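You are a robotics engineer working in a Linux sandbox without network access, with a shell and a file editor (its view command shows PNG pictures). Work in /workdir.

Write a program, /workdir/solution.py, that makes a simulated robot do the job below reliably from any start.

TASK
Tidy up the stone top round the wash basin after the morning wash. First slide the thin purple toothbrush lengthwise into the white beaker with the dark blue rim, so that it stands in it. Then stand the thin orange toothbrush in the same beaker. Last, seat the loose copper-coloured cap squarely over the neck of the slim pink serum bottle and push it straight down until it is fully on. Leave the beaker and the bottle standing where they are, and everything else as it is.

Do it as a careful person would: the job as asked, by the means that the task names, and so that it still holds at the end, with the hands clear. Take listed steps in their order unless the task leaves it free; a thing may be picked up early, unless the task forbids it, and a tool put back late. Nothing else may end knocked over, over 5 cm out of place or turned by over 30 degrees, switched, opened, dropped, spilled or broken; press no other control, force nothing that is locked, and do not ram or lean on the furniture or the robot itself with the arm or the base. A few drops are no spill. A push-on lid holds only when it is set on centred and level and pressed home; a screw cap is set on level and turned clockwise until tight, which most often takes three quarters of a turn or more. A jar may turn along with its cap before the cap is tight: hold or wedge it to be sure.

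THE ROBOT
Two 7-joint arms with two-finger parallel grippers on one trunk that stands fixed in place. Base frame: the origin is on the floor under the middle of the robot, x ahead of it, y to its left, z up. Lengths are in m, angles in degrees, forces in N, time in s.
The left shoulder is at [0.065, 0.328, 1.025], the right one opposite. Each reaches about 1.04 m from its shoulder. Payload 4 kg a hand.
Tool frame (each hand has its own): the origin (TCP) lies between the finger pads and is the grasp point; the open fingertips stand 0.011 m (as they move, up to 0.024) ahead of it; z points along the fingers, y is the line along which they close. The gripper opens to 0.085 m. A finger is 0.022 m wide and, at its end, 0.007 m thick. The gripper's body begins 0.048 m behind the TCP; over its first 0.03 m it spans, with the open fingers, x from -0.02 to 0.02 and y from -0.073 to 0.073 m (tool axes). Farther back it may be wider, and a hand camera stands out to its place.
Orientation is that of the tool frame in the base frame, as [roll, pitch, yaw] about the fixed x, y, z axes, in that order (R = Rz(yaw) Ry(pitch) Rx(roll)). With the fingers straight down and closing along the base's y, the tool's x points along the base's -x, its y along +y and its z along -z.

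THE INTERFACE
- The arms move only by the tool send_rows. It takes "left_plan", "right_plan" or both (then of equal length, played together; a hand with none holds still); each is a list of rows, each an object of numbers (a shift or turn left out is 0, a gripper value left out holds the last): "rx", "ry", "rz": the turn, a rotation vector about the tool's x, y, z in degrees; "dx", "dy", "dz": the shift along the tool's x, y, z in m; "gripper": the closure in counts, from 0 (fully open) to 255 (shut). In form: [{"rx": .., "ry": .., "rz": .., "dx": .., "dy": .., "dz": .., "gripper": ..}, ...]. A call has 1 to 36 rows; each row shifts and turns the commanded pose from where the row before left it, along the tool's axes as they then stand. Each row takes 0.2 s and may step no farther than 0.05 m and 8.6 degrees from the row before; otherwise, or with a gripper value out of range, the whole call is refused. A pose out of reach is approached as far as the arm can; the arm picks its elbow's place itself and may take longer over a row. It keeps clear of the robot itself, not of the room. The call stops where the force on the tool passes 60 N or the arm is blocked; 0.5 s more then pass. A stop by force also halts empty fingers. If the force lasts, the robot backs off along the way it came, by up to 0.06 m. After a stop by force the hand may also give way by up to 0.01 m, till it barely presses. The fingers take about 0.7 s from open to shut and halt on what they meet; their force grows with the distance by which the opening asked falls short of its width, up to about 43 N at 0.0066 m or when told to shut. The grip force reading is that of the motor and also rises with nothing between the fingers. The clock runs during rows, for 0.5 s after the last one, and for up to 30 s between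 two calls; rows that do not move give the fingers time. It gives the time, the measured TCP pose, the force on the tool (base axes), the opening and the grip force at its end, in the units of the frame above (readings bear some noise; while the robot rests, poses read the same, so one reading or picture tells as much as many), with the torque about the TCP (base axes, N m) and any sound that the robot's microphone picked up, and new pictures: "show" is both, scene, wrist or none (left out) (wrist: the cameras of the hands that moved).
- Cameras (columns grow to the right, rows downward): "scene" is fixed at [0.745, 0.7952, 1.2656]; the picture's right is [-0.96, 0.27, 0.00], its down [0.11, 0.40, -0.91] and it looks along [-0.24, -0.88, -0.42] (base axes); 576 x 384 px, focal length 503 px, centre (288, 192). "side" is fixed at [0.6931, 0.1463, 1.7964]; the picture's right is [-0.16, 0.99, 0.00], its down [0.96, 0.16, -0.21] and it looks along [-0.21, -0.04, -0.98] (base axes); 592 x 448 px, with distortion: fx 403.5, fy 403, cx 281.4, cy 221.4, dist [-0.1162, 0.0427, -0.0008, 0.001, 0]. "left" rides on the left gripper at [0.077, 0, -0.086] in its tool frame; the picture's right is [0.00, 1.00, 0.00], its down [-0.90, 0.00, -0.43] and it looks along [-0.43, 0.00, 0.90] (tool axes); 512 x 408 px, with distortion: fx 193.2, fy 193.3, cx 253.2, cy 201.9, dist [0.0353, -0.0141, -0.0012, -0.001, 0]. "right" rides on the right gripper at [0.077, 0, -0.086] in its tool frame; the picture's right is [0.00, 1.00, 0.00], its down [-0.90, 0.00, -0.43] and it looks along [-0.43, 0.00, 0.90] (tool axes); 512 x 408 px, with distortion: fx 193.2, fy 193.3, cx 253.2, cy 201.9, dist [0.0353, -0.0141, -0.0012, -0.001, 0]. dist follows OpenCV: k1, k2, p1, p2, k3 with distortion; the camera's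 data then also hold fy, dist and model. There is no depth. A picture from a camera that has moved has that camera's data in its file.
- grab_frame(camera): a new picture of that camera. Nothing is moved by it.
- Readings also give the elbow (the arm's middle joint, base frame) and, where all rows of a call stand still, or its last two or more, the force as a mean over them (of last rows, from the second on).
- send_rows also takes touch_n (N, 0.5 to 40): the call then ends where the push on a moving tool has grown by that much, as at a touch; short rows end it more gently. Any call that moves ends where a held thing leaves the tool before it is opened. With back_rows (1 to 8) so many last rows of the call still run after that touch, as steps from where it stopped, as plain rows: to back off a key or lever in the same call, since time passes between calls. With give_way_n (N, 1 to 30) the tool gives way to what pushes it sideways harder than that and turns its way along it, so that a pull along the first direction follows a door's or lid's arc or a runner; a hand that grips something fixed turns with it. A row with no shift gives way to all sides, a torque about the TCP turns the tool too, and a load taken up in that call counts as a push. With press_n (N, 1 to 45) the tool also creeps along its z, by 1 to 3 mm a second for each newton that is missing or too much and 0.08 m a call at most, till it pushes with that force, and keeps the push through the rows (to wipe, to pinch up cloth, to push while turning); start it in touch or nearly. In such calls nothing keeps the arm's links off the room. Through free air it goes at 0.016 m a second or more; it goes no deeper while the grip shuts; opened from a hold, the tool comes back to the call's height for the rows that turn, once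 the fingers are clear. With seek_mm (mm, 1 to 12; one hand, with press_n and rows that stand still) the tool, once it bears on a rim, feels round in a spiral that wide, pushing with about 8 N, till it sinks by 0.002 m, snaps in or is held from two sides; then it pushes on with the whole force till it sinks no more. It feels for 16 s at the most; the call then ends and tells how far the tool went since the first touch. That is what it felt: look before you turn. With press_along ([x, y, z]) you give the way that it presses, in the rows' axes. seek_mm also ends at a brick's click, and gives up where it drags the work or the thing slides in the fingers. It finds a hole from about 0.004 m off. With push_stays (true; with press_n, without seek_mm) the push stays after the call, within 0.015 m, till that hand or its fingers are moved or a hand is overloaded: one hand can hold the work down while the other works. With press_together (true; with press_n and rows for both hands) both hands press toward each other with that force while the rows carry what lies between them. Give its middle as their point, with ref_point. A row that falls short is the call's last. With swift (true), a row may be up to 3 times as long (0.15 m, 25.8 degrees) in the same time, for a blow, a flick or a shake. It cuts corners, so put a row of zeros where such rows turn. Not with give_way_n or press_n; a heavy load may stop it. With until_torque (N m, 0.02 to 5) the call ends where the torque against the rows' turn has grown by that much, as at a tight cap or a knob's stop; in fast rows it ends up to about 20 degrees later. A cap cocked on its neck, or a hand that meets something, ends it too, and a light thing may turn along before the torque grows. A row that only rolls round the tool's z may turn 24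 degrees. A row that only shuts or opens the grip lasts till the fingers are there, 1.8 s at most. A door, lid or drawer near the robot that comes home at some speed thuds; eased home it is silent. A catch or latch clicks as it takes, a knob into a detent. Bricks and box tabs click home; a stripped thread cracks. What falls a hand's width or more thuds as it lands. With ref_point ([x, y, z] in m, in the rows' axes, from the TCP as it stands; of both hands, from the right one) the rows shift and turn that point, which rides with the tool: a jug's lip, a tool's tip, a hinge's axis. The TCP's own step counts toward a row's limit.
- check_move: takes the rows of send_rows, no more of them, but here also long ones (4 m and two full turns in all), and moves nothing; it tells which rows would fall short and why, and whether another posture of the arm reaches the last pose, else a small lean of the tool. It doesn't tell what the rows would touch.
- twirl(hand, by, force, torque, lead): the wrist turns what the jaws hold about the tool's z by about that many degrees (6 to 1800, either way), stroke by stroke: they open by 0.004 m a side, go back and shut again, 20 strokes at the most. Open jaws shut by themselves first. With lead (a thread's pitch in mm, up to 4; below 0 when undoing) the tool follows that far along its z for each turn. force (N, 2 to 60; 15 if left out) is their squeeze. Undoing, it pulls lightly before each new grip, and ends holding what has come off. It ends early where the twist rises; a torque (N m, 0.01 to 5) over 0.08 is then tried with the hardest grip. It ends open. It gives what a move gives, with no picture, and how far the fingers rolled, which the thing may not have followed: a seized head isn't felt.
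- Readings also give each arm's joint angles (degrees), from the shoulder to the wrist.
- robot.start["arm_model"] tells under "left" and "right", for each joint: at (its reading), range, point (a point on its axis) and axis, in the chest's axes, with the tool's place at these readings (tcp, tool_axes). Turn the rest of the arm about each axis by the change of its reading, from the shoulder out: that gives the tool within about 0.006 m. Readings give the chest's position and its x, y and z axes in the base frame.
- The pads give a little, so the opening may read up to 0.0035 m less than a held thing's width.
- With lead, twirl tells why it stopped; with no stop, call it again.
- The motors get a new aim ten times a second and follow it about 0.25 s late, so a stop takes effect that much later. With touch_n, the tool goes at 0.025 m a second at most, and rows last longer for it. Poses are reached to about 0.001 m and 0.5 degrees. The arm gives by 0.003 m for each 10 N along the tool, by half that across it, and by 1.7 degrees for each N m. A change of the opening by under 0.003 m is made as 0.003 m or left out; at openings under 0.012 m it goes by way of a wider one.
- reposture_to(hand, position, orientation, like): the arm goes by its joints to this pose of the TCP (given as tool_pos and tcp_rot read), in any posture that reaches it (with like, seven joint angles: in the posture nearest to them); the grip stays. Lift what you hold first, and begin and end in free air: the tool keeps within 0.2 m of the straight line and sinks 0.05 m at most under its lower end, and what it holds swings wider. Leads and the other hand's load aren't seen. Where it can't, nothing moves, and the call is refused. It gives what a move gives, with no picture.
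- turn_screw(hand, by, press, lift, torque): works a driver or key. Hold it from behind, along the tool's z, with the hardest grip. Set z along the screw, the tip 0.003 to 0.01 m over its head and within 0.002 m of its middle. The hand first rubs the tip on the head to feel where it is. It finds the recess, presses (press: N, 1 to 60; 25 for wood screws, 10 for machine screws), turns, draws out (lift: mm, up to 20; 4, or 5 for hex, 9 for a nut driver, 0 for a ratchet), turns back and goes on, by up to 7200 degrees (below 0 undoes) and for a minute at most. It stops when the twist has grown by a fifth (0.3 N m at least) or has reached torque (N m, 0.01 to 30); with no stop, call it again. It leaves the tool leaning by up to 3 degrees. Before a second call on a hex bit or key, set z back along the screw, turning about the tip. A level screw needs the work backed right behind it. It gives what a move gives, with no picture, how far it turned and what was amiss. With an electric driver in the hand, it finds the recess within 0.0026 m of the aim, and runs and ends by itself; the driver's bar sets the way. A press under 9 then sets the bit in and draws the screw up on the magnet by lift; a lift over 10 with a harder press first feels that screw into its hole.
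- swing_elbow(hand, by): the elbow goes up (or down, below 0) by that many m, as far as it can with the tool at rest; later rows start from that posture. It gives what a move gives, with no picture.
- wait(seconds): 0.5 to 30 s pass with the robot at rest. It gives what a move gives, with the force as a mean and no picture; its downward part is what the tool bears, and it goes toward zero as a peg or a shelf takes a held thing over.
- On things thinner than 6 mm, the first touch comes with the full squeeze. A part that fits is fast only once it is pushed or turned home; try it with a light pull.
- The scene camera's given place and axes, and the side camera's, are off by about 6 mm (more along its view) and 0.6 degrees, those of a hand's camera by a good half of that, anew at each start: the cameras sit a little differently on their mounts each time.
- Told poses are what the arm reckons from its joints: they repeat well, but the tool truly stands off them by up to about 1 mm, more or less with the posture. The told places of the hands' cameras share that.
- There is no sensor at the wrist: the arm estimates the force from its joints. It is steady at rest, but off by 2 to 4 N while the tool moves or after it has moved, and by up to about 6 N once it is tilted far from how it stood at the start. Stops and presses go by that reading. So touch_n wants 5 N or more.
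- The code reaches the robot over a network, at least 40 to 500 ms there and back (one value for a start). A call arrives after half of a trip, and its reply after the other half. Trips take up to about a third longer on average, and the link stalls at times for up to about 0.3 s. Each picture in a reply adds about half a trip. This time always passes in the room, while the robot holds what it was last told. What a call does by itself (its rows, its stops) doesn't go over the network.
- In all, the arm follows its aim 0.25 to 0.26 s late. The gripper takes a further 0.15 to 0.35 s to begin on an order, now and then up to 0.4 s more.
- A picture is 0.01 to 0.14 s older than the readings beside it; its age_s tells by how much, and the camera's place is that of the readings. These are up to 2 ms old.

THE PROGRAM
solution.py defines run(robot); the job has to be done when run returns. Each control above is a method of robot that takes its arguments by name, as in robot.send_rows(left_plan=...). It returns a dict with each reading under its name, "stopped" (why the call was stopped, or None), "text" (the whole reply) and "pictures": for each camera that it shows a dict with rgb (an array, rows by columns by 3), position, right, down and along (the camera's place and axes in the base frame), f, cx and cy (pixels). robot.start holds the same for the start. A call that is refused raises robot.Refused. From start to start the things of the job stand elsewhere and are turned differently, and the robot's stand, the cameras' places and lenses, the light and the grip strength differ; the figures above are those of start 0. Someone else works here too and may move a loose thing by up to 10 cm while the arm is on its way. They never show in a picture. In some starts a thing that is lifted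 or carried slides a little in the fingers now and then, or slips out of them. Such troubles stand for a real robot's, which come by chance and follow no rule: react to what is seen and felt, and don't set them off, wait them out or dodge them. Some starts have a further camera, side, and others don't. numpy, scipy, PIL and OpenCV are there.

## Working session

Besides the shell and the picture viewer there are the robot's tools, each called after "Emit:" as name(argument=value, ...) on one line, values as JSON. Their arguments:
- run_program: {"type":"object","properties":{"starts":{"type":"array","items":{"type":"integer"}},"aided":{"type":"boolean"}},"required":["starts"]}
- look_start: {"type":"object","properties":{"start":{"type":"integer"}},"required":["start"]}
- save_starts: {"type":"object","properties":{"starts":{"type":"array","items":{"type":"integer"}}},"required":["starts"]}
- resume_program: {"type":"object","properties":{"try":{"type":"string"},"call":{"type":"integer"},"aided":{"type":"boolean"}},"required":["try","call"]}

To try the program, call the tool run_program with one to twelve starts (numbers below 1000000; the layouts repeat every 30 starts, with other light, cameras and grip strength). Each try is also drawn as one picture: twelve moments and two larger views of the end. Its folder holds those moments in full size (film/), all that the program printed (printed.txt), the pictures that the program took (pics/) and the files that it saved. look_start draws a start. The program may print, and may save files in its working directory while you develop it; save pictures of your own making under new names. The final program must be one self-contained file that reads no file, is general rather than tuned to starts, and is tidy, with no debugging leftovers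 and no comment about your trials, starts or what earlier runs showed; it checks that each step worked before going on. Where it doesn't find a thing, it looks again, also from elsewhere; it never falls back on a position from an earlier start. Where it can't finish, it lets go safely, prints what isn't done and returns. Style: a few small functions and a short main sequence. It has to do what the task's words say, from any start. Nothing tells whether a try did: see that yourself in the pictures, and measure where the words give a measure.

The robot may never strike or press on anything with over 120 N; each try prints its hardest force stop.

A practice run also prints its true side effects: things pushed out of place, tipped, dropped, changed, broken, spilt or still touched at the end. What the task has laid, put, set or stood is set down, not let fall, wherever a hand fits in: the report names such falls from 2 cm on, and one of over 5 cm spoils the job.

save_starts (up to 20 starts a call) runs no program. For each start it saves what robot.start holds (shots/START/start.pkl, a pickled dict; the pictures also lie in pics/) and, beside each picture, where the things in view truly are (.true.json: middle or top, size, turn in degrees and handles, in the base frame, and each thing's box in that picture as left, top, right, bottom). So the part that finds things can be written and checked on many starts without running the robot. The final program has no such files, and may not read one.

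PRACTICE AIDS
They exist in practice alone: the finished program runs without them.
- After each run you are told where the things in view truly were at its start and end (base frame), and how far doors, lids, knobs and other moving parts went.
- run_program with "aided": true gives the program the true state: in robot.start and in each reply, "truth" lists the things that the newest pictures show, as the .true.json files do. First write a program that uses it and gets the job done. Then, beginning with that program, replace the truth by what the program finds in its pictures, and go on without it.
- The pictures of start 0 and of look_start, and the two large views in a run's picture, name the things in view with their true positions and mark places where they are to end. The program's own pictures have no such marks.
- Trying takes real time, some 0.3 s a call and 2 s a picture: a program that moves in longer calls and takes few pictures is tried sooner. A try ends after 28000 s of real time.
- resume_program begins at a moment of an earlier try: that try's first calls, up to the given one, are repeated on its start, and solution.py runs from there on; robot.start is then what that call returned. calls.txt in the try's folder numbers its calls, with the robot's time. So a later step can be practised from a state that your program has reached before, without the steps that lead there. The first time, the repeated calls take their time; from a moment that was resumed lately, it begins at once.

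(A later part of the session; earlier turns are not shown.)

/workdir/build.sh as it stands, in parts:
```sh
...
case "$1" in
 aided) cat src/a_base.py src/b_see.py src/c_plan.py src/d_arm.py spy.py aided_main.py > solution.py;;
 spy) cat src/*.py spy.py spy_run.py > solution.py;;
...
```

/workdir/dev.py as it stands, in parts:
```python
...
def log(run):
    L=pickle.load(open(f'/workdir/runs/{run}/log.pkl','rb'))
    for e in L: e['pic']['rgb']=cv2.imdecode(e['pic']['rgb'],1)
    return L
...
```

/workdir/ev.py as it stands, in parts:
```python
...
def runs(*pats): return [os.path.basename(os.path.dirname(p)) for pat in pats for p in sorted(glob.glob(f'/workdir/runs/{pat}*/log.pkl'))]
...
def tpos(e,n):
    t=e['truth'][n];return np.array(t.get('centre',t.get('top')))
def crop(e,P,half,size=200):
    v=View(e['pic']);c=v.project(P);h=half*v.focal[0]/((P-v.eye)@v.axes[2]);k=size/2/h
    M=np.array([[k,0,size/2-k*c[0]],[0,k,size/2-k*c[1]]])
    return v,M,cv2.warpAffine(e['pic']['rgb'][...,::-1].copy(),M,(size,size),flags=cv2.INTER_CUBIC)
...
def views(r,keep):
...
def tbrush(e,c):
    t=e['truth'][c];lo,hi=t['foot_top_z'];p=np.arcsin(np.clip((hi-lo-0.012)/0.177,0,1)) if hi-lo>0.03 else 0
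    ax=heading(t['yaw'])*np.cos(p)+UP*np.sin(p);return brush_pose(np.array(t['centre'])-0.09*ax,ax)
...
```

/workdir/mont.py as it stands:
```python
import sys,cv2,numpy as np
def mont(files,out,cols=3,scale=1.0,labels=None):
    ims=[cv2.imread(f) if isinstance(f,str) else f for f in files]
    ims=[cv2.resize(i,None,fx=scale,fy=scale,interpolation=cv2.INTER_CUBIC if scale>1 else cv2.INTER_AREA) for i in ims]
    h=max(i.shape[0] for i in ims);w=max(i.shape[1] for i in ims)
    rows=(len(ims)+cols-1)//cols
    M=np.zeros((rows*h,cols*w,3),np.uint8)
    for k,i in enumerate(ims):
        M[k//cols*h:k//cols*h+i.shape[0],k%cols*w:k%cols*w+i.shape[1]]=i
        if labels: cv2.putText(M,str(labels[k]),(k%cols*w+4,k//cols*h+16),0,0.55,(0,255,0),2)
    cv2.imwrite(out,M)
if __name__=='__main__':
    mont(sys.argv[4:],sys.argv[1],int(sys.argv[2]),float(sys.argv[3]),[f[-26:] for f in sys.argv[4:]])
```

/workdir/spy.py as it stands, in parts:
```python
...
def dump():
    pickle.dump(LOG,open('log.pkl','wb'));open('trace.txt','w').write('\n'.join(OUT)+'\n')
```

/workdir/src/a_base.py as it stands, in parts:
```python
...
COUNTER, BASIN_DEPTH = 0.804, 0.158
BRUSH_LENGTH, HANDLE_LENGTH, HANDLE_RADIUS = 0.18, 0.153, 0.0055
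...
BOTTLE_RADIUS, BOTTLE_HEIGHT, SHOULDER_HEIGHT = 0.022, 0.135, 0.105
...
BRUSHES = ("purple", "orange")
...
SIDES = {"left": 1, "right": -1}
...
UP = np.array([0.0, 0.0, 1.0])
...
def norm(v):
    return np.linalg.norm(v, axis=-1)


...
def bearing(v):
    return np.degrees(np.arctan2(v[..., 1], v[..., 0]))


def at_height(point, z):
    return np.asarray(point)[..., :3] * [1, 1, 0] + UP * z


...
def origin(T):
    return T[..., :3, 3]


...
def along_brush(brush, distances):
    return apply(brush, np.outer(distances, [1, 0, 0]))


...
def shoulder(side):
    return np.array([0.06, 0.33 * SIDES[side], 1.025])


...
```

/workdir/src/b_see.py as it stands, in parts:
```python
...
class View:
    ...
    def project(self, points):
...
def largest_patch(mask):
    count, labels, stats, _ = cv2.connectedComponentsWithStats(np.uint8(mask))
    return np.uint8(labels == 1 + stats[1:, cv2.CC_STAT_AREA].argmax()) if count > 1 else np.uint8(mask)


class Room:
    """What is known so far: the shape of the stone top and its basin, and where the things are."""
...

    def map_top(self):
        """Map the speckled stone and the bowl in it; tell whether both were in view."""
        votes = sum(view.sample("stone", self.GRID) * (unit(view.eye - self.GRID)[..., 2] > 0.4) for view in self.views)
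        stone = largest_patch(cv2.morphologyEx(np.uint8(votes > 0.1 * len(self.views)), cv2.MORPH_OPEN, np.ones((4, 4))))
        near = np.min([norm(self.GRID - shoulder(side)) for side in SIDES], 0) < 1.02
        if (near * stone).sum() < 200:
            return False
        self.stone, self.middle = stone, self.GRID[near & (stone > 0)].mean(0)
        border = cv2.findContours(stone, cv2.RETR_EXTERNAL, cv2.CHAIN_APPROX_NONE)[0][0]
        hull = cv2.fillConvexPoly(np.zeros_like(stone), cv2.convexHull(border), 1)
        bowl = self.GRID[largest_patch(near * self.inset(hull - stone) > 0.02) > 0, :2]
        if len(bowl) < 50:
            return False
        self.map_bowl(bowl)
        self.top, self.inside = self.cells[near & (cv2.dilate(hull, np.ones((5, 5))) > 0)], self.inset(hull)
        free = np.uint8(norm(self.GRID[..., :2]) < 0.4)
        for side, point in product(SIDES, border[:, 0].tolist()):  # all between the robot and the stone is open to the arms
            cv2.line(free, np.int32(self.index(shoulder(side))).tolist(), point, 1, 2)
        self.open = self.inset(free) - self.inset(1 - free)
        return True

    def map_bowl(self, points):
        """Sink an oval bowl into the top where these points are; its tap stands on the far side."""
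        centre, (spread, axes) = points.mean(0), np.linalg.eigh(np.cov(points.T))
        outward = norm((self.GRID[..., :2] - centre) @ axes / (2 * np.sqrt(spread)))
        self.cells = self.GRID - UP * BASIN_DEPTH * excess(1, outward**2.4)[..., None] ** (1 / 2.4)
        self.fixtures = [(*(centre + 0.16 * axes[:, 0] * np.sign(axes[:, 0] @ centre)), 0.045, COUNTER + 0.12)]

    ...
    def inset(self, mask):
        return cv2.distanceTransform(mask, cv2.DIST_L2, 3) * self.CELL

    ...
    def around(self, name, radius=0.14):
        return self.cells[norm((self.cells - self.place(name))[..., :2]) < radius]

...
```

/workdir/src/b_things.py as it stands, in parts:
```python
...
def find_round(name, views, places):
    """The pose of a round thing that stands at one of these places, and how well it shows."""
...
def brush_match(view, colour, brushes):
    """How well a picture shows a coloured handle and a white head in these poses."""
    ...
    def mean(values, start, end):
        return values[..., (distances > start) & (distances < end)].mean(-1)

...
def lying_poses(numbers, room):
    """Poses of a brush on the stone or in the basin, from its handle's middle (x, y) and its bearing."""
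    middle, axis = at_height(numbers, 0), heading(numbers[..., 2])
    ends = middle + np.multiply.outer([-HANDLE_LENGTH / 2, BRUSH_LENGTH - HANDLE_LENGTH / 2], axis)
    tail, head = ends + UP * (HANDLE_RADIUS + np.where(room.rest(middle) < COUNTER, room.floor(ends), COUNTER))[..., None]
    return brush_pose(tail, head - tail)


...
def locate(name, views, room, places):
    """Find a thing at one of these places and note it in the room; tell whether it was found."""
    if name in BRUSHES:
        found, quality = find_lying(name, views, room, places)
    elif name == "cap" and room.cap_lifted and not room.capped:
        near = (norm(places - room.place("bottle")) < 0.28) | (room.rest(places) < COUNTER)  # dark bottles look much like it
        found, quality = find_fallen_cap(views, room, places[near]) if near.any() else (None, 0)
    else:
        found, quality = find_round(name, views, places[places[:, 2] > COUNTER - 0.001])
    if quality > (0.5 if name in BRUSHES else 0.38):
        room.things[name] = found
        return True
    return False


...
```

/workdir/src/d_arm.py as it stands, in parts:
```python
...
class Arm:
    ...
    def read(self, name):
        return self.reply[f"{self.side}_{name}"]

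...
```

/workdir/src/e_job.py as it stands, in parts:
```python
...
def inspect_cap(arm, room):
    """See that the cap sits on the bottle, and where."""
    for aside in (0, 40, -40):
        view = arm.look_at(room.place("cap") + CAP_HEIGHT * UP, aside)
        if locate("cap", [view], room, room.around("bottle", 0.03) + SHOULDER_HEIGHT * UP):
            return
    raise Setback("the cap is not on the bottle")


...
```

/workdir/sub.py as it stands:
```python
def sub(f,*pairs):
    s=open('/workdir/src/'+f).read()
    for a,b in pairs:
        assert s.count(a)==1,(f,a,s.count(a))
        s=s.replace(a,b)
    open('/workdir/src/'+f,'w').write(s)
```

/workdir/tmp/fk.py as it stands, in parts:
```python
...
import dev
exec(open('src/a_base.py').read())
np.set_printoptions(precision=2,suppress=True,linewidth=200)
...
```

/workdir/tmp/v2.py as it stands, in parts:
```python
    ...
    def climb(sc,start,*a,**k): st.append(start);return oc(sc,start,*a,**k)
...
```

```bash
cd /workdir && cat > tmp/b1.py <<'E'
exec(open('ev.py').read())
np.set_printoptions(precision=3)
out=[]
def fits(room):
    hull=np.uint8(room.inside>0);near=np.min([norm(room.GRID - shoulder(side)) for side in SIDES], 0) < 1.02
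    ins=near*room.inset(hull-room.stone);res=[]
    for th in (0.02,0.05,0.07,0.09):
        p=room.GRID[largest_patch(ins>th)>0,:2]
        if len(p)<5: res+= [np.nan]*4;continue
        c=p.mean(0);s,a=np.linalg.eigh(np.cov(p.T));res+=[*c,*(2*np.sqrt(s)+th-0.02)]
    return res+[ins.max()]
for r in runs('028','015','013','026','027'):
    L=dev.log(r);room=Room({e['cam']:e['pic'] for e in L[:4] if e['t']==0})
    S=[v for e,v in views(r,lambda e:e['tag'].startswith('survey') and e['t']>0)]
    base=list(room.views)
    for n in sorted({3,min(len(S),8),min(len(S),13)}):
        room.views=base+S[:n];ok=room.map_top()
        print(r,n,ok,np.array(fits(room)))
E
time python3 tmp/b1.py
```

```text
028_start100 3 True [ 0.772 -0.139  0.138  0.195  0.771 -0.139  0.137  0.195  0.771 -0.138  0.134  0.194  0.771 -0.139  0.136  0.191  0.153]
028_start101 3 True [ 0.768 -0.141  0.14   0.193  0.769 -0.141  0.136  0.193  0.769 -0.141  0.134  0.192  0.77  -0.14   0.135  0.19   0.145]
028_start101 8 True [ 0.768 -0.141  0.14   0.193  0.769 -0.141  0.137  0.193  0.769 -0.141  0.134  0.192  0.77  -0.14   0.135  0.19   0.145]
028_start103 3 True [ 0.775 -0.123  0.136  0.232  0.77  -0.139  0.134  0.198  0.77  -0.139  0.133  0.196  0.769 -0.14   0.134  0.193  0.145]
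028_start103 8 True [ 0.778 -0.121  0.138  0.233  0.773 -0.137  0.138  0.197  0.773 -0.138  0.136  0.196  0.772 -0.138  0.138  0.194  0.153]
028_start103 13 True [ 0.78  -0.119  0.139  0.238  0.774 -0.137  0.139  0.197  0.774 -0.137  0.137  0.196  0.774 -0.138  0.139  0.193  0.153]
028_start105 3 True [ 0.818 -0.089  0.137  0.195  0.818 -0.09   0.136  0.194  0.818 -0.09   0.133  0.194  0.818 -0.09   0.135  0.191  0.145]
028_start106 3 True [ 0.772 -0.04   0.136  0.195  0.771 -0.041  0.134  0.195  0.772 -0.041  0.133  0.193  0.771 -0.042  0.134  0.19   0.152]
028_start106 8 True [ 0.773 -0.04   0.137  0.194  0.773 -0.04   0.136  0.195  0.773 -0.04   0.134  0.194  0.772 -0.04   0.136  0.19   0.153]
028_start106 13 True [ 0.774 -0.039  0.137  0.194  0.773 -0.039  0.136  0.194  0.774 -0.039  0.134  0.194  0.774 -0.039  0.135  0.191  0.152]
028_start107 3 True [0.723 0.445 0.138 0.197 0.724 0.445 0.138 0.196 0.723 0.444 0.138 0.192 0.723 0.445 0.135 0.194 0.153]
028_start110 3 True [ 0.772 -0.192  0.137  0.195  0.771 -0.192  0.136  0.195  0.771 -0.192  0.134  0.194  0.771 -0.191  0.136  0.192  0.152]
028_start114 3 True [ 0.478 -0.672  0.137  0.195  0.478 -0.672  0.137  0.194  0.478 -0.672  0.136  0.192  0.478 -0.672  0.134  0.195  0.15 ]
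028_start119 3 True [ 0.77  -0.142  0.136  0.193  0.77  -0.142  0.135  0.193  0.77  -0.142  0.133  0.193  0.77  -0.142  0.135  0.19   0.145]
028_start119 8 True [ 0.77  -0.142  0.136  0.194  0.77  -0.142  0.135  0.194  0.77  -0.142  0.133  0.194  0.77  -0.142  0.134  0.191  0.145]
028_start94 3 True [ 0.771 -0.141  0.138  0.194  0.771 -0.141  0.137  0.194  0.77  -0.142  0.134  0.194  0.77  -0.142  0.137  0.191  0.152]
028_start95 3 True [0.724 0.448 0.137 0.195 0.724 0.448 0.137 0.193 0.724 0.448 0.137 0.191 0.724 0.448 0.135 0.193 0.15 ]
028_start97 3 True [ 0.77  -0.194  0.137  0.195  0.77  -0.194  0.136  0.195  0.77  -0.193  0.133  0.195  0.77  -0.194  0.136  0.192  0.145]
015_start2 3 True [0.688 0.479 0.138 0.197 0.688 0.479 0.138 0.195 0.688 0.479 0.137 0.193 0.688 0.479 0.135 0.195 0.153]
015_start2 8 True [0.689 0.481 0.139 0.196 0.689 0.481 0.139 0.195 0.689 0.481 0.138 0.193 0.689 0.481 0.136 0.195 0.15 ]
015_start2 13 True [0.689 0.482 0.139 0.196 0.689 0.481 0.139 0.195 0.689 0.481 0.138 0.192 0.689 0.481 0.136 0.195 0.153]
015_start24 3 True [ 0.48  -0.673  0.137  0.194  0.48  -0.673  0.137  0.193  0.479 -0.673  0.136  0.19   0.479 -0.674  0.134  0.193  0.15 ]
015_start27 3 True [ 0.769 -0.14   0.137  0.193  0.769 -0.14   0.136  0.194  0.769 -0.14   0.134  0.192  0.769 -0.14   0.136  0.19   0.145]
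015_start28 3 True [ 0.772 -0.092  0.135  0.194  0.772 -0.092  0.134  0.194  0.772 -0.093  0.132  0.193  0.772 -0.093  0.134  0.19   0.145]
015_start29 3 True [ 0.772 -0.142  0.136  0.196  0.772 -0.143  0.135  0.197  0.772 -0.142  0.132  0.196  0.772 -0.142  0.134  0.193  0.148]
015_start3 3 True [ 0.769 -0.138  0.139  0.196  0.769 -0.138  0.137  0.197  0.768 -0.138  0.135  0.195  0.768 -0.138  0.137  0.191  0.152]
015_start9 3 True [0.724 0.444 0.137 0.198 0.724 0.445 0.138 0.197 0.724 0.445 0.137 0.194 0.724 0.444 0.135 0.197 0.15 ]
013_start16 3 True [ 0.775 -0.041  0.138  0.195  0.775 -0.041  0.137  0.196  0.775 -0.041  0.135  0.194  0.776 -0.041  0.137  0.192  0.152]
013_start22 3 True [ 0.77  -0.151  0.135  0.213  0.773 -0.143  0.134  0.196  0.773 -0.142  0.132  0.194  0.773 -0.141  0.134  0.191  0.145]
013_start24 3 True [ 0.48  -0.673  0.137  0.194  0.48  -0.673  0.137  0.192  0.48  -0.673  0.136  0.189  0.479 -0.674  0.135  0.192  0.15 ]
013_start7 3 True [ 0.774 -0.192  0.136  0.193  0.773 -0.193  0.135  0.194  0.773 -0.193  0.133  0.193  0.773 -0.193  0.134  0.191  0.148]
026_start19 3 True [ 0.771 -0.141  0.136  0.193  0.771 -0.141  0.135  0.193  0.77  -0.141  0.132  0.192  0.77  -0.141  0.134  0.191  0.145]
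026_start19 8 True [ 0.772 -0.141  0.137  0.193  0.773 -0.141  0.136  0.193  0.772 -0.141  0.134  0.192  0.772 -0.141  0.135  0.19   0.153]
026_start19 13 True [ 0.772 -0.141  0.137  0.193  0.773 -0.142  0.136  0.193  0.772 -0.141  0.134  0.191  0.772 -0.142  0.135  0.189  0.153]
026_start2 3 True [0.688 0.479 0.137 0.197 0.688 0.479 0.137 0.196 0.689 0.479 0.137 0.193 0.688 0.479 0.135 0.195 0.153]
026_start2 8 True [0.689 0.481 0.139 0.196 0.689 0.481 0.139 0.195 0.689 0.48  0.138 0.193 0.689 0.481 0.136 0.196 0.153]
026_start2 13 True [0.689 0.481 0.139 0.196 0.689 0.481 0.14  0.195 0.689 0.481 0.138 0.193 0.689 0.481 0.137 0.196 0.153]
026_start24 3 True [ 0.48  -0.673  0.137  0.194  0.48  -0.674  0.137  0.193  0.48  -0.674  0.136  0.19   0.48  -0.674  0.135  0.191  0.15 ]
026_start24 8 True [ 0.48  -0.674  0.137  0.194  0.48  -0.674  0.137  0.193  0.48  -0.674  0.136  0.189  0.48  -0.674  0.134  0.192  0.15 ]
026_start24 13 True [ 0.48  -0.674  0.137  0.194  0.48  -0.674  0.138  0.193  0.479 -0.675  0.136  0.19   0.479 -0.675  0.135  0.193  0.15 ]
026_start8 3 True [ 0.771 -0.08   0.136  0.221  0.769 -0.091  0.137  0.196  0.769 -0.092  0.134  0.196  0.769 -0.092  0.136  0.192  0.145]
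026_start8 8 True [ 0.772 -0.077  0.136  0.224  0.769 -0.09   0.137  0.196  0.769 -0.09   0.134  0.195  0.769 -0.09   0.137  0.191  0.145]
026_start8 13 True [ 0.771 -0.079  0.136  0.22   0.769 -0.09   0.137  0.196  0.769 -0.09   0.134  0.196  0.769 -0.091  0.137  0.192  0.145]
027_start16 3 True [ 0.776 -0.04   0.139  0.196  0.776 -0.041  0.138  0.196  0.775 -0.041  0.135  0.195  0.775 -0.041  0.137  0.192  0.152]
027_start16 8 True [ 0.776 -0.041  0.139  0.196  0.776 -0.041  0.138  0.196  0.775 -0.041  0.135  0.195  0.776 -0.041  0.137  0.193  0.152]
027_start16 13 True [ 0.776 -0.042  0.139  0.194  0.775 -0.042  0.138  0.195  0.775 -0.042  0.135  0.193  0.775 -0.042  0.137  0.191  0.152]
027_start2 3 True [0.688 0.479 0.138 0.197 0.688 0.479 0.138 0.196 0.689 0.479 0.137 0.192 0.688 0.479 0.135 0.195 0.153]
027_start2 8 True [0.689 0.481 0.139 0.197 0.689 0.481 0.14  0.196 0.689 0.48  0.138 0.193 0.688 0.481 0.137 0.195 0.153]
027_start2 13 True [0.689 0.481 0.139 0.196 0.689 0.481 0.14  0.195 0.689 0.481 0.138 0.193 0.689 0.481 0.136 0.196 0.15 ]
027_start24 3 True [ 0.48  -0.673  0.137  0.194  0.479 -0.673  0.137  0.193  0.479 -0.674  0.136  0.19   0.479 -0.674  0.135  0.192  0.15 ]
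027_start24 8 True [ 0.48  -0.674  0.137  0.194  0.48  -0.674  0.137  0.193  0.479 -0.674  0.136  0.189  0.48  -0.674  0.135  0.192  0.15 ]
027_start24 13 True [ 0.48  -0.674  0.136  0.194  0.48  -0.674  0.136  0.193  0.48  -0.674  0.135  0.189  0.48  -0.674  0.134  0.192  0.15 ]
027_start3 3 True [ 0.769 -0.138  0.139  0.195  0.769 -0.138  0.137  0.196  0.769 -0.138  0.135  0.195  0.769 -0.138  0.137  0.192  0.148]
027_start3 8 True [ 0.77  -0.139  0.138  0.196  0.77  -0.139  0.137  0.197  0.77  -0.139  0.134  0.196  0.77  -0.138  0.136  0.193  0.145]
027_start3 13 True [ 0.77  -0.139  0.138  0.196  0.77  -0.139  0.137  0.197  0.77  -0.14   0.134  0.196  0.77  -0.139  0.136  0.194  0.145]
real	1m40.334s
user	1m36.277s
sys	0m4.228s
```

```bash
cd /workdir && python3 - <<'E'
from sub import sub
sub('b_see.py' if 'def map_top' in open('src/b_see.py').read() else 'a_base.py',
("largest_patch(near * self.inset(hull - stone) > 0.02) > 0, :2]","largest_patch(near * self.inset(hull - stone) > 0.05) > 0, :2]"),
("/ (2 * np.sqrt(spread)))","/ (2 * np.sqrt(spread) + 0.03))"),
('"""Sink an oval bowl into the top where these points are; its tap stands on the far side."""','"""Sink an oval bowl into the top round these points of its core; its tap stands on the far side."""'))
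sub('b_things.py',
("""        found, quality = find_round(name, views, places[places[:, 2] > COUNTER - 0.001])
""","""        level = COUNTER + SHOULDER_HEIGHT * (name == "cap" and room.capped)
        found, quality = find_round(name, views, at_height(places[places[:, 2] > COUNTER - 0.1], level))
"""))
sub('e_job.py',('room.around("bottle", 0.03) + SHOULDER_HEIGHT * UP)','room.around("bottle", 0.03))'))
E
grep -n "STANDING\|SETBACK\|LOCATE beaker\|PICKED\|CHANGE" runs/028_start119/trace.txt | cut -c1-200
```

```text
7:LOCATE beaker 3 True q 0.86 [0.895 0.236 0.804] [-2.3 -1.8]
21:CHANGE purple [0.039 0.023 0.07 ] yaw -97.0 -97.0 tilt 0 t 49.6 51.6 pick_up:purple
23:PICKED purple left None
26:LOCATE beaker 1 True q 0.78 [0.9   0.238 0.804] [ 3.4 -0.2]
43:LOCATE beaker 1 True q 0.85 [0.901 0.237 0.804] [ 3.7 -1.3]
44:STANDING purple (array([-0.02 ,  0.026,  0.009]), array([ 0.39, -0.43,  0.82])) -47.0 [0.808, 0.965]
54:CHANGE orange [0.06 0.   0.07] yaw -91.0 -91.0 tilt 0 t 118.3 120.3 pick_up:orange
56:PICKED orange right None
59:LOCATE beaker 1 True q 0.83 [0.898 0.236 0.804] [ 1.2 -1.6]
60:STANDING purple (array([0.022, 0.024, 0.009]), array([ 0.01, -0.46,  0.89])) -47.0 [0.808, 0.965]
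68:CHANGE purple [ 0.003 -0.003  0.002] yaw -47.0 -48.0 tilt 59 t 140.7 146.1 slide_in:orange
70:CHANGE purple [-0.004  0.    -0.002] yaw -48.0 -42.0 tilt 56 t 146.1 151.1 slide_in:orange
80:LOCATE beaker 1 True q 0.85 [0.9   0.24  0.804] [0.9 0.7]
81:STANDING purple (array([0.033, 0.004, 0.009]), array([-0.15, -0.33,  0.93])) -41.0 [0.808, 0.967]
82:STANDING orange False -141.0 [0.805, 0.968]
85:LOCATE beaker 1 True q 0.85 [0.9   0.24  0.804] [1.1 0.7]
86:STANDING orange False -141.0 [0.805, 0.968]
89:LOCATE beaker 1 True q 0.78 [0.901 0.238 0.804] [ 2. -1.]
90:STANDING orange False -141.0 [0.805, 0.968]
91:SETBACK inspect_beaker the orange brush does not stand in the beaker
102:LOCATE beaker 5 True q 0.8 [0.898 0.237 0.804] [-1.4 -2.3]
108:LOCATE beaker 1 True q 0.62 [0.903 0.238 0.804] [ 3.7 -1. ]
109:STANDING purple (array([-0.028,  0.018,  0.009]), array([ 0.43, -0.38,  0.82])) -41.0 [0.808, 0.967]
110:STANDING orange (array([0.01 , 0.032, 0.009]), array([-0.4 , -0.3 ,  0.86])) -141.0 [0.805, 0.968]
119:CHANGE cap [0.   0.   0.07] yaw -90.0 -90.0 tilt 0 t 235.2 237.0 pick_up:cap
121:PICKED cap left None
```

```bash
cd /workdir && cat > tmp/s1.py <<'E'
exec(open('ev.py').read())
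np.set_printoptions(precision=2)
r='028_start119';V=views(r,lambda e:e['tag'].startswith('inspect_beaker'))
ims=[];lab=[]
for e,v in V:
    P=tpos(e,'beaker');v2,M,im=crop(e,P,0.14,380)
    for c,col in (('purple',(255,0,255)),('orange',(0,165,255))):
        if c in e['truth'] and e['truth'][c]['foot_top_z'][1]>0.9:
            b=tbrush(e,c)
            for p in v.project(along_brush(b,[0,0.18])): 
                q=M@np.r_[p,1];cv2.circle(im,(int(q[0]),int(q[1])),4,col,1)
    ims.append(im);lab.append(f"{e['t']:.0f} {e['cam']}")
mont(ims,'tmp/a.png',4,1,lab)
E
python3 tmp/s1.py
```

```text
(no output)
```

View /workdir/tmp/a.png

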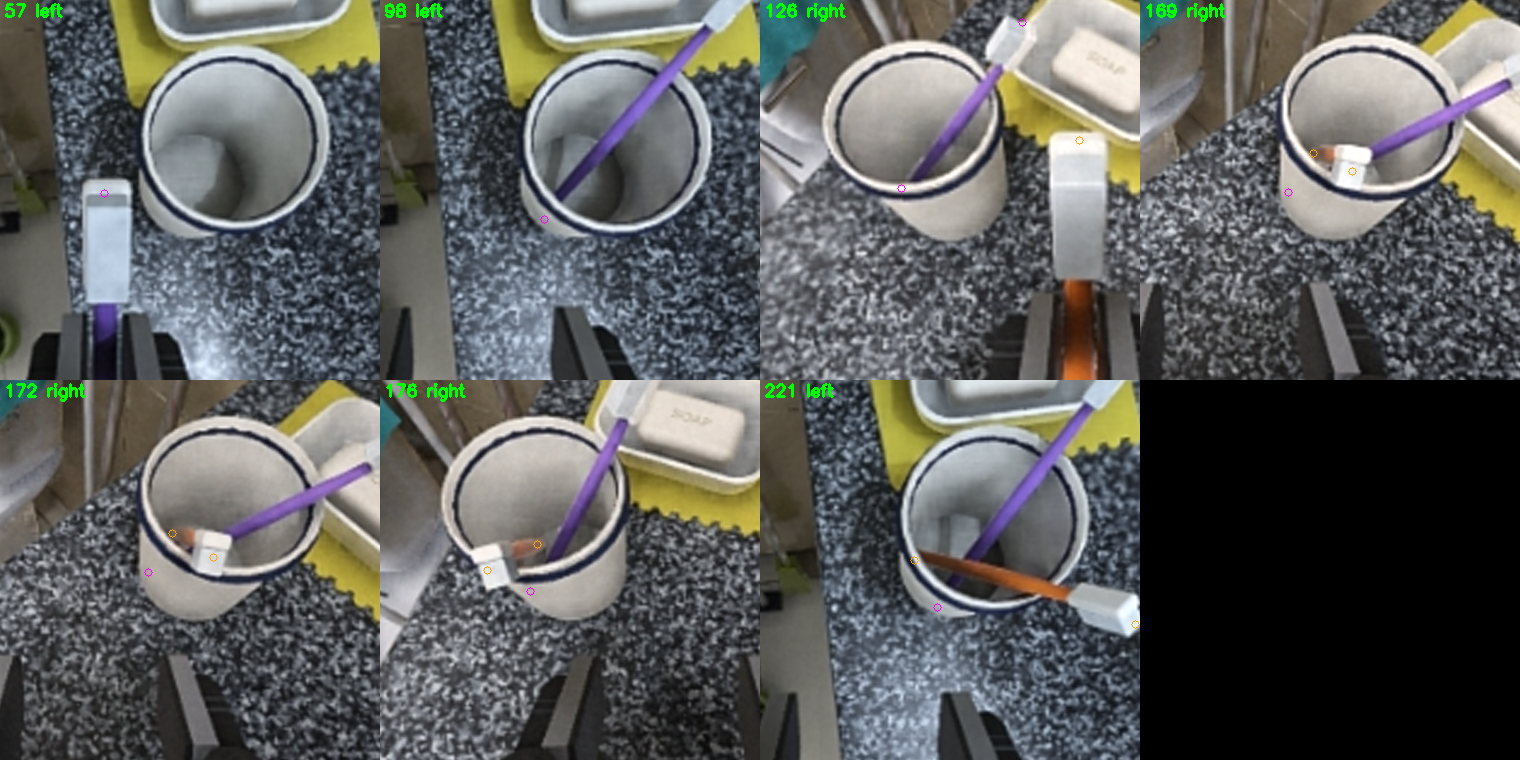

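```bash
cd /workdir && cat > tmp/f1.py <<'E'
exec(open('ev.py').read())
np.set_printoptions(precision=2)
import sys
res=[]
def both(colour,vs,room,b):
    mid=along_brush(b,[HANDLE_LENGTH/2])[0];a=bearing(b[:3,0])
    return [sum(climb(lambda n: brush_match(v,colour,lying_poses(n,room)),[*mid[:2],a+f],[.008,.008,4],rounds=4)[1] for v in vs) for f in (0,180)]
for r in runs(*sys.argv[1:]):
    try: L=dev.log(r)
    except Exception as ex: continue
    room=Room({e['cam']:e['pic'] for e in L[:4] if e['t']==0})
    V=views(r,lambda e:e['t']>0 and e['t']<260 and e['tag'].startswith(('survey','look_again:p','look_again:o')))
    S=[(e,v) for e,v in V if e['tag'].startswith('survey')][:3];room.views+=[v for e,v in S];room.map_top()
    line=r
    for c in BRUSHES:
        t,f=both(c,[v for e,v in S],room,tbrush(S[-1][0],c));line+=f' | {c[0]} S{t-f:.2f}'
        for e,v in [(e,v) for e,v in V if e['tag']=='look_again:'+c][:6]:
            if e['truth'][c]['t']!=e['t']: continue
            t,f=both(c,[v],room,tbrush(e,c));line+=f' {t-f:.2f}'
    print(line,flush=True)
E
(python3 tmp/f1.py 028 > tmp/f1a.txt &  python3 tmp/f1.py 015 013 026 027 > tmp/f1b.txt; wait); cat tmp/f1a.txt tmp/f1b.txt
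```

```text
028_start100 | p S0.56 0.42 0.58 | o S1.67 0.69 0.58
028_start101 | p S0.66 0.45 0.57 | o S0.74 0.24 0.28 0.19 0.59
028_start103 | p S0.42 0.48 0.33 0.47 0.45 | o S1.01
028_start105 | p S1.50 0.59 0.55 0.58 0.53 0.45 0.56 | o S1.59 0.59 0.46 0.50 0.59
028_start106 | p S0.40 0.58 0.59 | o S0.99 0.41 -0.24 -0.02 0.16 0.14 -0.14
028_start107 | p S1.22 0.41 0.57 | o S1.36 0.49 0.57
028_start110 | p S0.91 0.57 0.59 | o S1.46 0.58 0.58
028_start114 | p S0.41 0.49 0.51 | o S1.38 0.49 0.55
028_start119 | p S0.66 0.70 0.58 | o S1.10 0.41 0.43
028_start94 | p S0.79 0.50 0.51 0.36 0.51 0.58 | o S1.15 0.47 0.48 0.47 0.49 0.47 0.48
028_start95 | p S0.68 0.51 0.58 | o S0.87 0.37 0.44
028_start97 | p S1.59 0.65 0.58 | o S1.53 0.44 0.54
015_start2 | p S1.42 0.50 0.58 | o S1.41 0.56 0.31 0.50 0.36 0.53 0.38
015_start24 | p S0.36 0.46 0.48 | o S1.43 0.49 0.55
015_start27 | p S1.29 0.58 0.58 | o S1.34 0.51 0.42 0.46 0.60
015_start28 | p S1.35 0.46 0.58 | o S1.86 0.60 0.51
015_start29 | p S1.38 0.68 0.00 -0.12 0.36 0.38 0.57 | o S1.05 0.32 0.15
015_start3 | p S1.33 0.65 0.57 | o S0.68 0.30 -0.06 0.35 0.52 0.55 0.60
015_start9 | p S0.85 0.36 0.23 | o S1.68 0.53 0.28 0.54 0.63 0.69
013_start16 | p S0.70 0.55 0.58 | o S0.99 0.44 0.41 0.53 0.59
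013_start22 | p S1.15 0.55 0.27 | o S1.78 0.56 0.56
013_start24 | p S0.35 0.46 0.49 | o S1.45 0.50 0.57
013_start7 | p S1.66 0.62 0.59 | o S1.65 0.61 0.35
026_start19 | p S0.26 | o S1.37
026_start2 | p S1.36 | o S1.09
026_start24 | p S0.50 | o S1.40
026_start8 | p S1.05 | o S1.31
027_start16 | p S0.77 | o S0.98
027_start2 | p S1.37 | o S1.07
027_start24 | p S0.47 | o S1.43
027_start3 | p S1.39 | o S0.66
```

```bash
cd /workdir && grep -n -B12 -A12 "SETBACK" runs/028_start101/trace.txt | cut -c1-220; grep -n -i "short\|could\|clear" runs/028_start101/calls.txt | head
```

```text
51-  #42 100.1 send_ r [0.5844, -0.3237, 0.83] F[0.8, -0.8, 1.6] op0.0379 q[3, 42, 19, 90, -35, 55, -65]  
52-LOCATE orange 1 True q 1.55 [ 0.593 -0.271  0.81 ] [ 1.8  5.7 -2.5]
53-  #44 101.8 send_ r [0.5845, -0.3236, 0.8303] F[1.0, -0.8, 1.7] op0.0099 q[3, 42, 19, 90, -35, 55, -65]  
54-CHANGE orange [-0.001  0.     0.07 ] yaw -99.0 -99.0 tilt 0 t 101.8 103.3 pick_up:orange
55-  #45 103.3 send_ r [0.5838, -0.3238, 0.9004] F[0.8, -1.3, -1.2] op0.0099 q[4, 37, 21, 86, -31, 63, -70]  
56-PICKED orange right None
57-COST 2.9 
58-  #46 109.4 send_ r [0.6758, 0.1381, 1.0437] F[0.9, -1.4, 0.1] op0.0099 q[34, 46, -4, 44, 0, 59, 5]  
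59-LOCATE beaker 1 True q 0.62 [0.705 0.26  0.804] [0.7 0.9]
60-STANDING purple (array([0.   , 0.033, 0.009]), array([-0.08, -0.57,  0.82])) 69.0 [0.808, 0.967]
61-COST 1.3 
62-  #49 113.1 send_ r [0.6722, 0.2737, 1.1477] F[0.1, 0.3, 0.3] op0.0099 q[70, 49, 34, 50, 29, 32, -47]  
63:SETBACK line_up the arm fell short
64-  #50 119.7 send_ r [0.5846, -0.3236, 0.9006] F[0.6, -0.6, 1.5] op0.0099 q[2, 36, 17, 85, -28, 63, -73]  
65-  #51 121.0 send_ r [0.585, -0.3239, 0.8583] F[1.4, -1.5, 3.3] op0.0099 q[1, 40, 16, 88, -30, 57, -70]  
66-  #52 123.6 send_ r [0.5846, -0.3233, 0.8306] F[0.1, 0.7, 3.1] op0.0099 q[0, 42, 15, 90, -32, 53, -68]  
67-  #53 124.9 send_ r [0.5846, -0.3232, 0.8307] F[1.4, 0.3, 3.2] op0.0349 q[0, 42, 15, 90, -32, 53, -68]  
68-  #54 126.5 send_ r [0.5846, -0.3235, 0.901] F[0.3, 0.2, -0.7] op0.0349 q[2, 36, 17, 86, -29, 62, -72]  
69-  #55 130.1 send_ r [0.534, -0.2325, 1.1343] F[-0.4, -0.6, 1.2] op0.0349 q[45, 12, 17, 86, 30, 71, -78]  
70-  #57 133.4 send_ r [0.5823, 0.0025, 1.1346] F[-1.8, -2.0, 1.6] op0.0349 q[39, 18, 2, 77, 12, 50, -24]  
71-  #59 136.7 send_ r [0.5288, -0.2623, 1.1343] F[-0.4, 1.0, 1.1] op0.0349 q[31, 0, 12, 100, 22, 50, -40]  
72-  #61 139.2 send_ r [0.5585, -0.1155, 1.1333] F[0.3, 0.3, 0.6] op0.0349 q[41, 13, 5, 85, 28, 60, -58]  
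73-  #63 141.8 send_ r [0.5887, 0.0319, 1.133] F[-0.2, -0.9, 0.4] op0.0349 q[50, 31, 4, 58, 28, 73, -63]  
74-LOCATE beaker 5 True q 0.48 [0.704 0.26  0.804] [0.1 1.2]
75-LOCATE bottle 5 True q 0.85 [0.768 0.101 0.804] [-0.3  0.5]
```

```bash
cd /workdir && sed -n 20,50p runs/028_start101/trace.txt | cut -c1-200; sed -n 76,125p runs/028_start101/trace.txt | cut -c1-200;  sed -n 46,52p runs/028_start101/calls.txt | cut -c1-400
```

```text
  #17 43.4 send_ r [0.5149, -0.0915, 0.8285] F[2.3, 0.8, 1.8] op0.0099 q[16, 42, -18, 89, 16, 51, 52]  
CHANGE purple [0.057 0.016 0.07 ] yaw 94.0 94.0 tilt 0 t 43.4 45.2 pick_up:purple
  #18 45.2 send_ r [0.5719, -0.0758, 0.8978] F[2.0, -0.5, -0.7] op0.0099 q[16, 44, -19, 70, 14, 67, 57]  
PICKED purple right None
COST 2.9 
  #19 48.6 send_ r [0.6759, 0.1365, 1.0433] F[-0.6, -1.7, 1.6] op0.0099 q[32, 46, -9, 44, 4, 59, 4]  
LOCATE beaker 1 True q 0.56 [0.704 0.26  0.804] [0.4 0.7]
COST 0.4 
  #22 50.8 send_ r [0.6756, 0.1373, 1.1334] F[0.0, 0.4, 1.6] op0.0099 q[33, 47, -9, 28, 4, 73, 4]  
  #23 56.2 repos r [0.711, 0.3028, 1.1339] F[-0.4, -0.7, 1.2] op0.0099 q[43, 49, 0, 67, 0, -21, 0]  
  #24 58.0 send_ r [0.7112, 0.3026, 1.0873] F[-2.3, -0.7, -0.1] op0.0099 q[18, 60, -48, 58, 39, 0, 6]  
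  #25 62.8 swing r [0.7113, 0.3026, 1.0872] F[-0.9, -1.6, -0.8] op0.0099 q[18, 60, -47, 58, 36, 0, 9]  
TURN -1.25 tail-true [-1.3 -3.   2.3]
  #27 64.5 send_ r [0.7101, 0.2995, 1.0723] F[-0.3, -1.0, 1.7] op0.0099 q[18, 60, -47, 59, 36, 0, 9]  
  #28 69.4 send_ r [0.7024, 0.2711, 0.9663] F[-1.1, -0.9, 1.7] op0.0099 q[16, 64, -40, 70, 35, -14, 10]  
  #29 73.9 send_ r [0.7004, 0.2646, 0.9423] F[-0.2, -0.9, 2.1] op0.0099 q[16, 66, -39, 72, 35, -18, 11] stopped in row 20 (right hand): TOUCH 
  #30 75.4 send_ r [0.7004, 0.2651, 0.9422] F[-1.1, -1.3, 1.5] op0.0099 q[16, 66, -38, 71, 34, -17, 11] stopped in row 5 (right hand): TOUCH 
MOVED False 0.93 0.63 1
  #32 77.1 send_ r [0.7012, 0.2649, 0.9421] F[-0.9, -0.3, 2.2] op0.0379 q[16, 66, -39, 71, 35, -17, 11]  
  #33 79.2 send_ r [0.6781, 0.2271, 0.9417] F[-2.0, 0.3, 0.2] op0.0379 q[13, 62, -37, 81, 33, -23, 13]  
COST 2.9 
  #34 81.8 send_ r [0.6775, 0.2269, 1.1333] F[-1.8, -1.2, 0.7] op0.0379 q[8, 49, -51, 73, 35, 0, 7]  
  #35 86.2 repos r [0.6757, 0.138, 1.1346] F[1.3, -0.9, 0.5] op0.0379 q[36, 46, -1, 27, 1, 73, 0]  
  #36 88.0 send_ r [0.6764, 0.1373, 1.041] F[0.4, -1.0, 1.0] op0.0379 q[34, 46, -4, 44, 0, 59, 6]  
LOCATE beaker 1 True q 0.65 [0.704 0.26  0.804] [-0.5  1.3]
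STANDING purple (array([0.001, 0.033, 0.009]), array([-0.08, -0.57,  0.82])) 69.0 [0.808, 0.967]
COST 2.2 right
  #38 90.1 send_ r [0.6763, 0.1373, 1.0413] F[0.4, -1.0, 1.1] op0.0379 q[34, 46, -4, 44, 0, 59, 6]  
  #39 96.1 send_ r [0.5866, -0.3229, 0.9008] F[2.5, 0.2, 0.9] op0.0379 q[4, 37, 21, 85, -31, 64, -70]  
LOCATE orange 1 True q 1.58 [ 0.592 -0.275  0.81 ] [ 0.9  1.7 -2.5]
  #41 97.8 send_ r [0.5839, -0.3233, 0.8654] F[1.2, -0.3, 1.6] op0.0379 q[4, 39, 21, 88, -33, 59, -68]  
LOCATE cap 5 True q 0.69 [0.691 0.169 0.804] [1.3 0.9]
  #65 157.7 send_ r [0.2903, -0.31, 1.1319] F[0.0, 2.0, -1.0] op0.0349 q[28, -12, 17, 101, 4, 91, -5]  
COST 2.5 
  #66 161.8 send_ l [0.6462, 0.3402, 1.0583] F[1.5, -1.7, 1.6] op0.0853 q[0, 27, 3, 69, -4, 68, 10]  
LOCATE beaker 1 True q 0.6 [0.706 0.26  0.804] [1.8 1.1]
STANDING purple (array([-0.015, -0.029,  0.009]), array([0.2 , 0.54, 0.82])) 69.0 [0.808, 0.967]
STANDING orange False -99.0 [0.804, 0.82]
LOCATE orange 5 True q 1.52 [ 0.593 -0.274  0.81 ] [ 0.   2.6 -2.5]
COST 0.9 right
  #68 168.3 send_ l [0.2833, 0.2747, 1.1301] F[3.5, -1.3, 1.2] op0.0853 q[8, -11, -3, 101, 0, 90, 1]  
  #69 169.6 send_ r [0.2904, -0.3099, 1.1319] F[1.1, -0.5, -0.3] op0.0379 q[28, -12, 17, 101, 4, 91, -5]  
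  #70 174.2 send_ r [0.5862, -0.3184, 0.8982] F[0.0, 0.1, 0.8] op0.0379 q[19, 39, 31, 83, -21, 63, -82]  
  #71 175.2 swing r [0.5862, -0.3185, 0.8984] F[0.2, -0.7, -0.1] op0.0379 q[16, 38, 25, 83, -17, 62, -85]  
LOCATE orange 1 True q 1.58 [ 0.593 -0.276  0.81 ] [-0.2  0.7 -2.5]
  #73 177.0 send_ r [0.586, -0.3201, 0.8633] F[1.9, -0.7, 1.2] op0.0379 q[15, 40, 24, 86, -18, 57, -85]  
  #74 179.4 send_ r [0.5849, -0.3195, 0.8282] F[1.2, -1.3, 1.1] op0.0379 q[15, 43, 23, 87, -20, 53, -84]  
LOCATE orange 1 True q 1.46 [ 0.593 -0.275  0.81 ] [-0.1  1.7 -2.5]
  #76 181.1 send_ r [0.5851, -0.3197, 0.8285] F[1.2, -0.7, 0.9] op0.0099 q[15, 43, 23, 87, -20, 53, -84]  
  #77 182.7 send_ r [0.5847, -0.3201, 0.898] F[1.8, -0.9, 1.3] op0.0099 q[16, 38, 25, 83, -17, 62, -86]  
PICKED orange right None
COST 2.9 
  #78 189.0 send_ r [0.584, 0.2156, 1.0421] F[0.3, 0.5, -0.3] op0.0099 q[37, 44, -14, 49, 4, 57, 10]  
LOCATE beaker 1 True q 0.73 [0.705 0.259 0.804] [0.8 0.3]
STANDING purple (array([-0.017, -0.028,  0.009]), array([0.21, 0.53, 0.82])) 69.0 [0.808, 0.967]
COST 0.5 
  #81 193.6 send_ r [0.7535, 0.2727, 1.0874] F[-1.7, -0.9, 0.6] op0.0099 q[14, 64, -52, 51, -2, 8, 46]  
  #82 197.2 swing r [0.7533, 0.2736, 1.0877] F[-0.1, 0.1, 0.8] op0.0099 q[25, 56, -18, 52, -78, 19, 96]  
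TURN -0.5 tail-true [-1.4 -2.8  0.7]
  #84 199.0 send_ r [0.7504, 0.2693, 1.0716] F[-0.2, 0.6, 1.6] op0.0099 q[23, 57, -21, 54, -81, 18, 101]  
  #85 204.0 send_ r [0.7291, 0.2483, 0.9661] F[-1.5, -0.6, 1.4] op0.0099 q[20, 62, -23, 67, -118, 22, 146]  
  #86 208.1 send_ r [0.7252, 0.2439, 0.9436] F[0.2, -0.3, 2.7] op0.0099 q[20, 63, -22, 69, -124, 26, 151] stopped in row 18 (right hand): TOUCH 
  #87 209.8 send_ r [0.7245, 0.2438, 0.9435] F[1.2, -0.4, 2.8] op0.0099 q[21, 63, -21, 69, -125, 26, 152] stopped in row 6 (right hand): TOUCH 
MOVED False 0.85 0.53 1
  #89 211.9 send_ r [0.7257, 0.2444, 0.9431] F[-0.3, -0.4, 2.2] op0.0379 q[21, 63, -21, 69, -124, 25, 151]  
  #90 214.1 send_ r [0.7036, 0.2056, 0.9432] F[0.3, -0.1, 1.2] op0.0379 q[18, 59, -18, 79, -129, 32, 156]  
COST 2.9 
  #91 216.7 send_ r [0.7041, 0.2054, 1.1333] F[-1.3, -0.8, 1.2] op0.0379 q[14, 45, -29, 71, -84, 16, 107]  
  #92 223.0 repos r [0.6766, 0.1367, 1.1339] F[-0.3, 0.6, 0.2] op0.0379 q[37, 46, 1, 28, -1, 72, 0]  
  #93 224.8 send_ r [0.6761, 0.138, 1.0422] F[0.6, 0.1, 0.8] op0.0379 q[35, 46, 0, 44, -2, 59, 7]  
LOCATE beaker 1 True q 0.61 [0.704 0.26  0.804] [0.1 1.2]
STANDING purple (array([-0.02 , -0.026,  0.009]), array([0.26, 0.51, 0.82])) 63.0 [0.808, 0.965]
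STANDING orange (array([-0.011, -0.031,  0.009]), array([0.28, 0.5 , 0.82])) 61.0 [0.808, 0.966]
COST 1.2 left
  #95 232.7 send_ r [0.2888, -0.309, 1.1305] F[1.3, 0.2, 0.2] op0.0379 q[17, -11, 9, 101, 1, 90, -2]  
  #96 234.1 send_ l [0.2835, 0.2748, 1.13] F[1.4, -1.1, 1.6] op0.0652 q[8, -11, -3, 101, 0, 90, 1]  
  #97 239.2 send_ l [0.6911, 0.1687, 0.917] F[0.9, -0.9, 1.1] op0.0652 q[28, 47, 5, 62, 22, 64, -83]  
LOCATE cap 1 True q 0.75 [0.691 0.17  0.804] [1.1 1.8]
  #99 240.9 send_ l [0.6909, 0.1695, 0.8818] F[2.5, 1.2, 1.4] op0.0652 q[28, 49, 6, 65, 22, 59, -85]  
  #100 243.2 send_ l [0.6917, 0.1694, 0.8466] F[-0.7, 1.1, 2.0] op0.0652 q[27, 52, 4, 67, 24, 56, -88]  
LOCATE cap 1 True q 0.74 [0.69  0.17  0.804] [0.  1.6]
46 109.4 s send_rows
47 109.5 s grab_frame
48 110.2 s grab_frame
49 113.1 s send_rows
50 119.7 s send_rows
51 121.0 s send_rows
52 123.6 s send_rows
```

```bash
cd /workdir && sed -i "s/r='028_start119'/r=sys.argv[1]/" tmp/s1.py && python3 tmp/s1.py 028_start101
```

```text
(no output)
```

View /workdir/tmp/a.png

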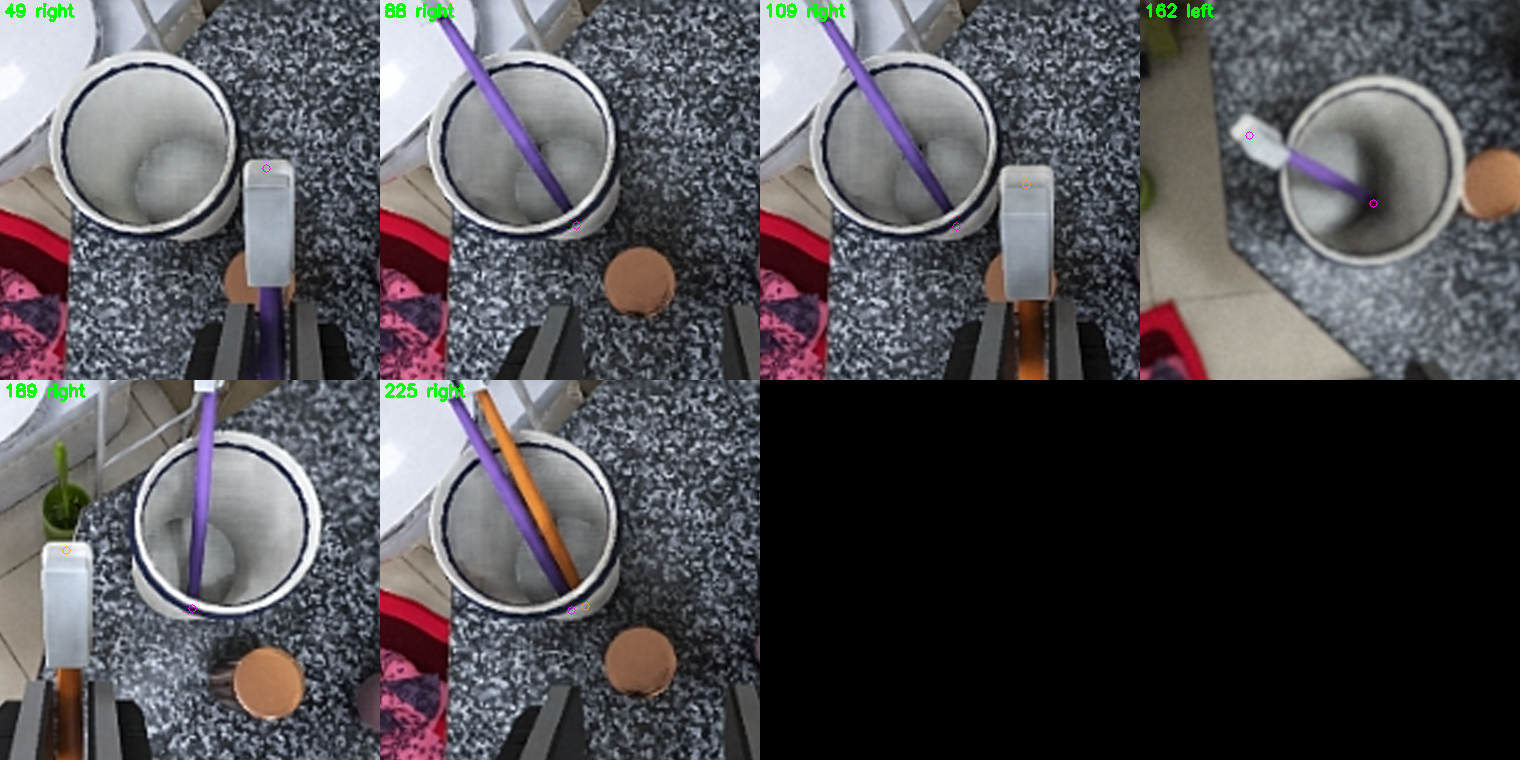

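```bash
cd /workdir && cat > tmp/s2.py <<'E'
exec(open('ev.py').read())
np.set_printoptions(precision=2)
D=[]
for r in runs('028','015','013','020','026','027','024'):
    try: V=views(r,lambda e:e['tag'].startswith('inspect_beaker') and e['t']<420)
    except Exception as ex: print(r,ex);continue
    for e,v in V:
        P=tpos(e,'beaker');P[2]=COUNTER
        b,q=find_round('beaker',[v],P[None])
        if q<0.38: continue
        for c in BRUSHES:
            t=e['truth'].get(c)
            if not t: continue
            lo,hi=t['foot_top_z'];st=lo<0.815 and 0.95<hi<0.99 and norm((np.array(t['centre'])-P)[:2])<0.05
            if not st and hi>0.85: continue
            D.append(dict(r=r,t=e['t'],c=c,st=st,b=origin(b),true=tbrush(e,c),eye=v.eye,pic=dict(e['pic'],rgb=cv2.imencode('.png',v.rgb)[1])))
pickle.dump(D,open('tmp/S.pkl','wb'));print(len(D),sum(d['st'] for d in D))
E
time python3 tmp/s2.py; ls -la tmp/S.pkl
```

```text
258 155
-rw-r--r-- 1 agent agent 100377466 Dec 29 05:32 tmp/S.pkl
real	0m52.251s
user	0m50.675s
sys	0m1.714s
```

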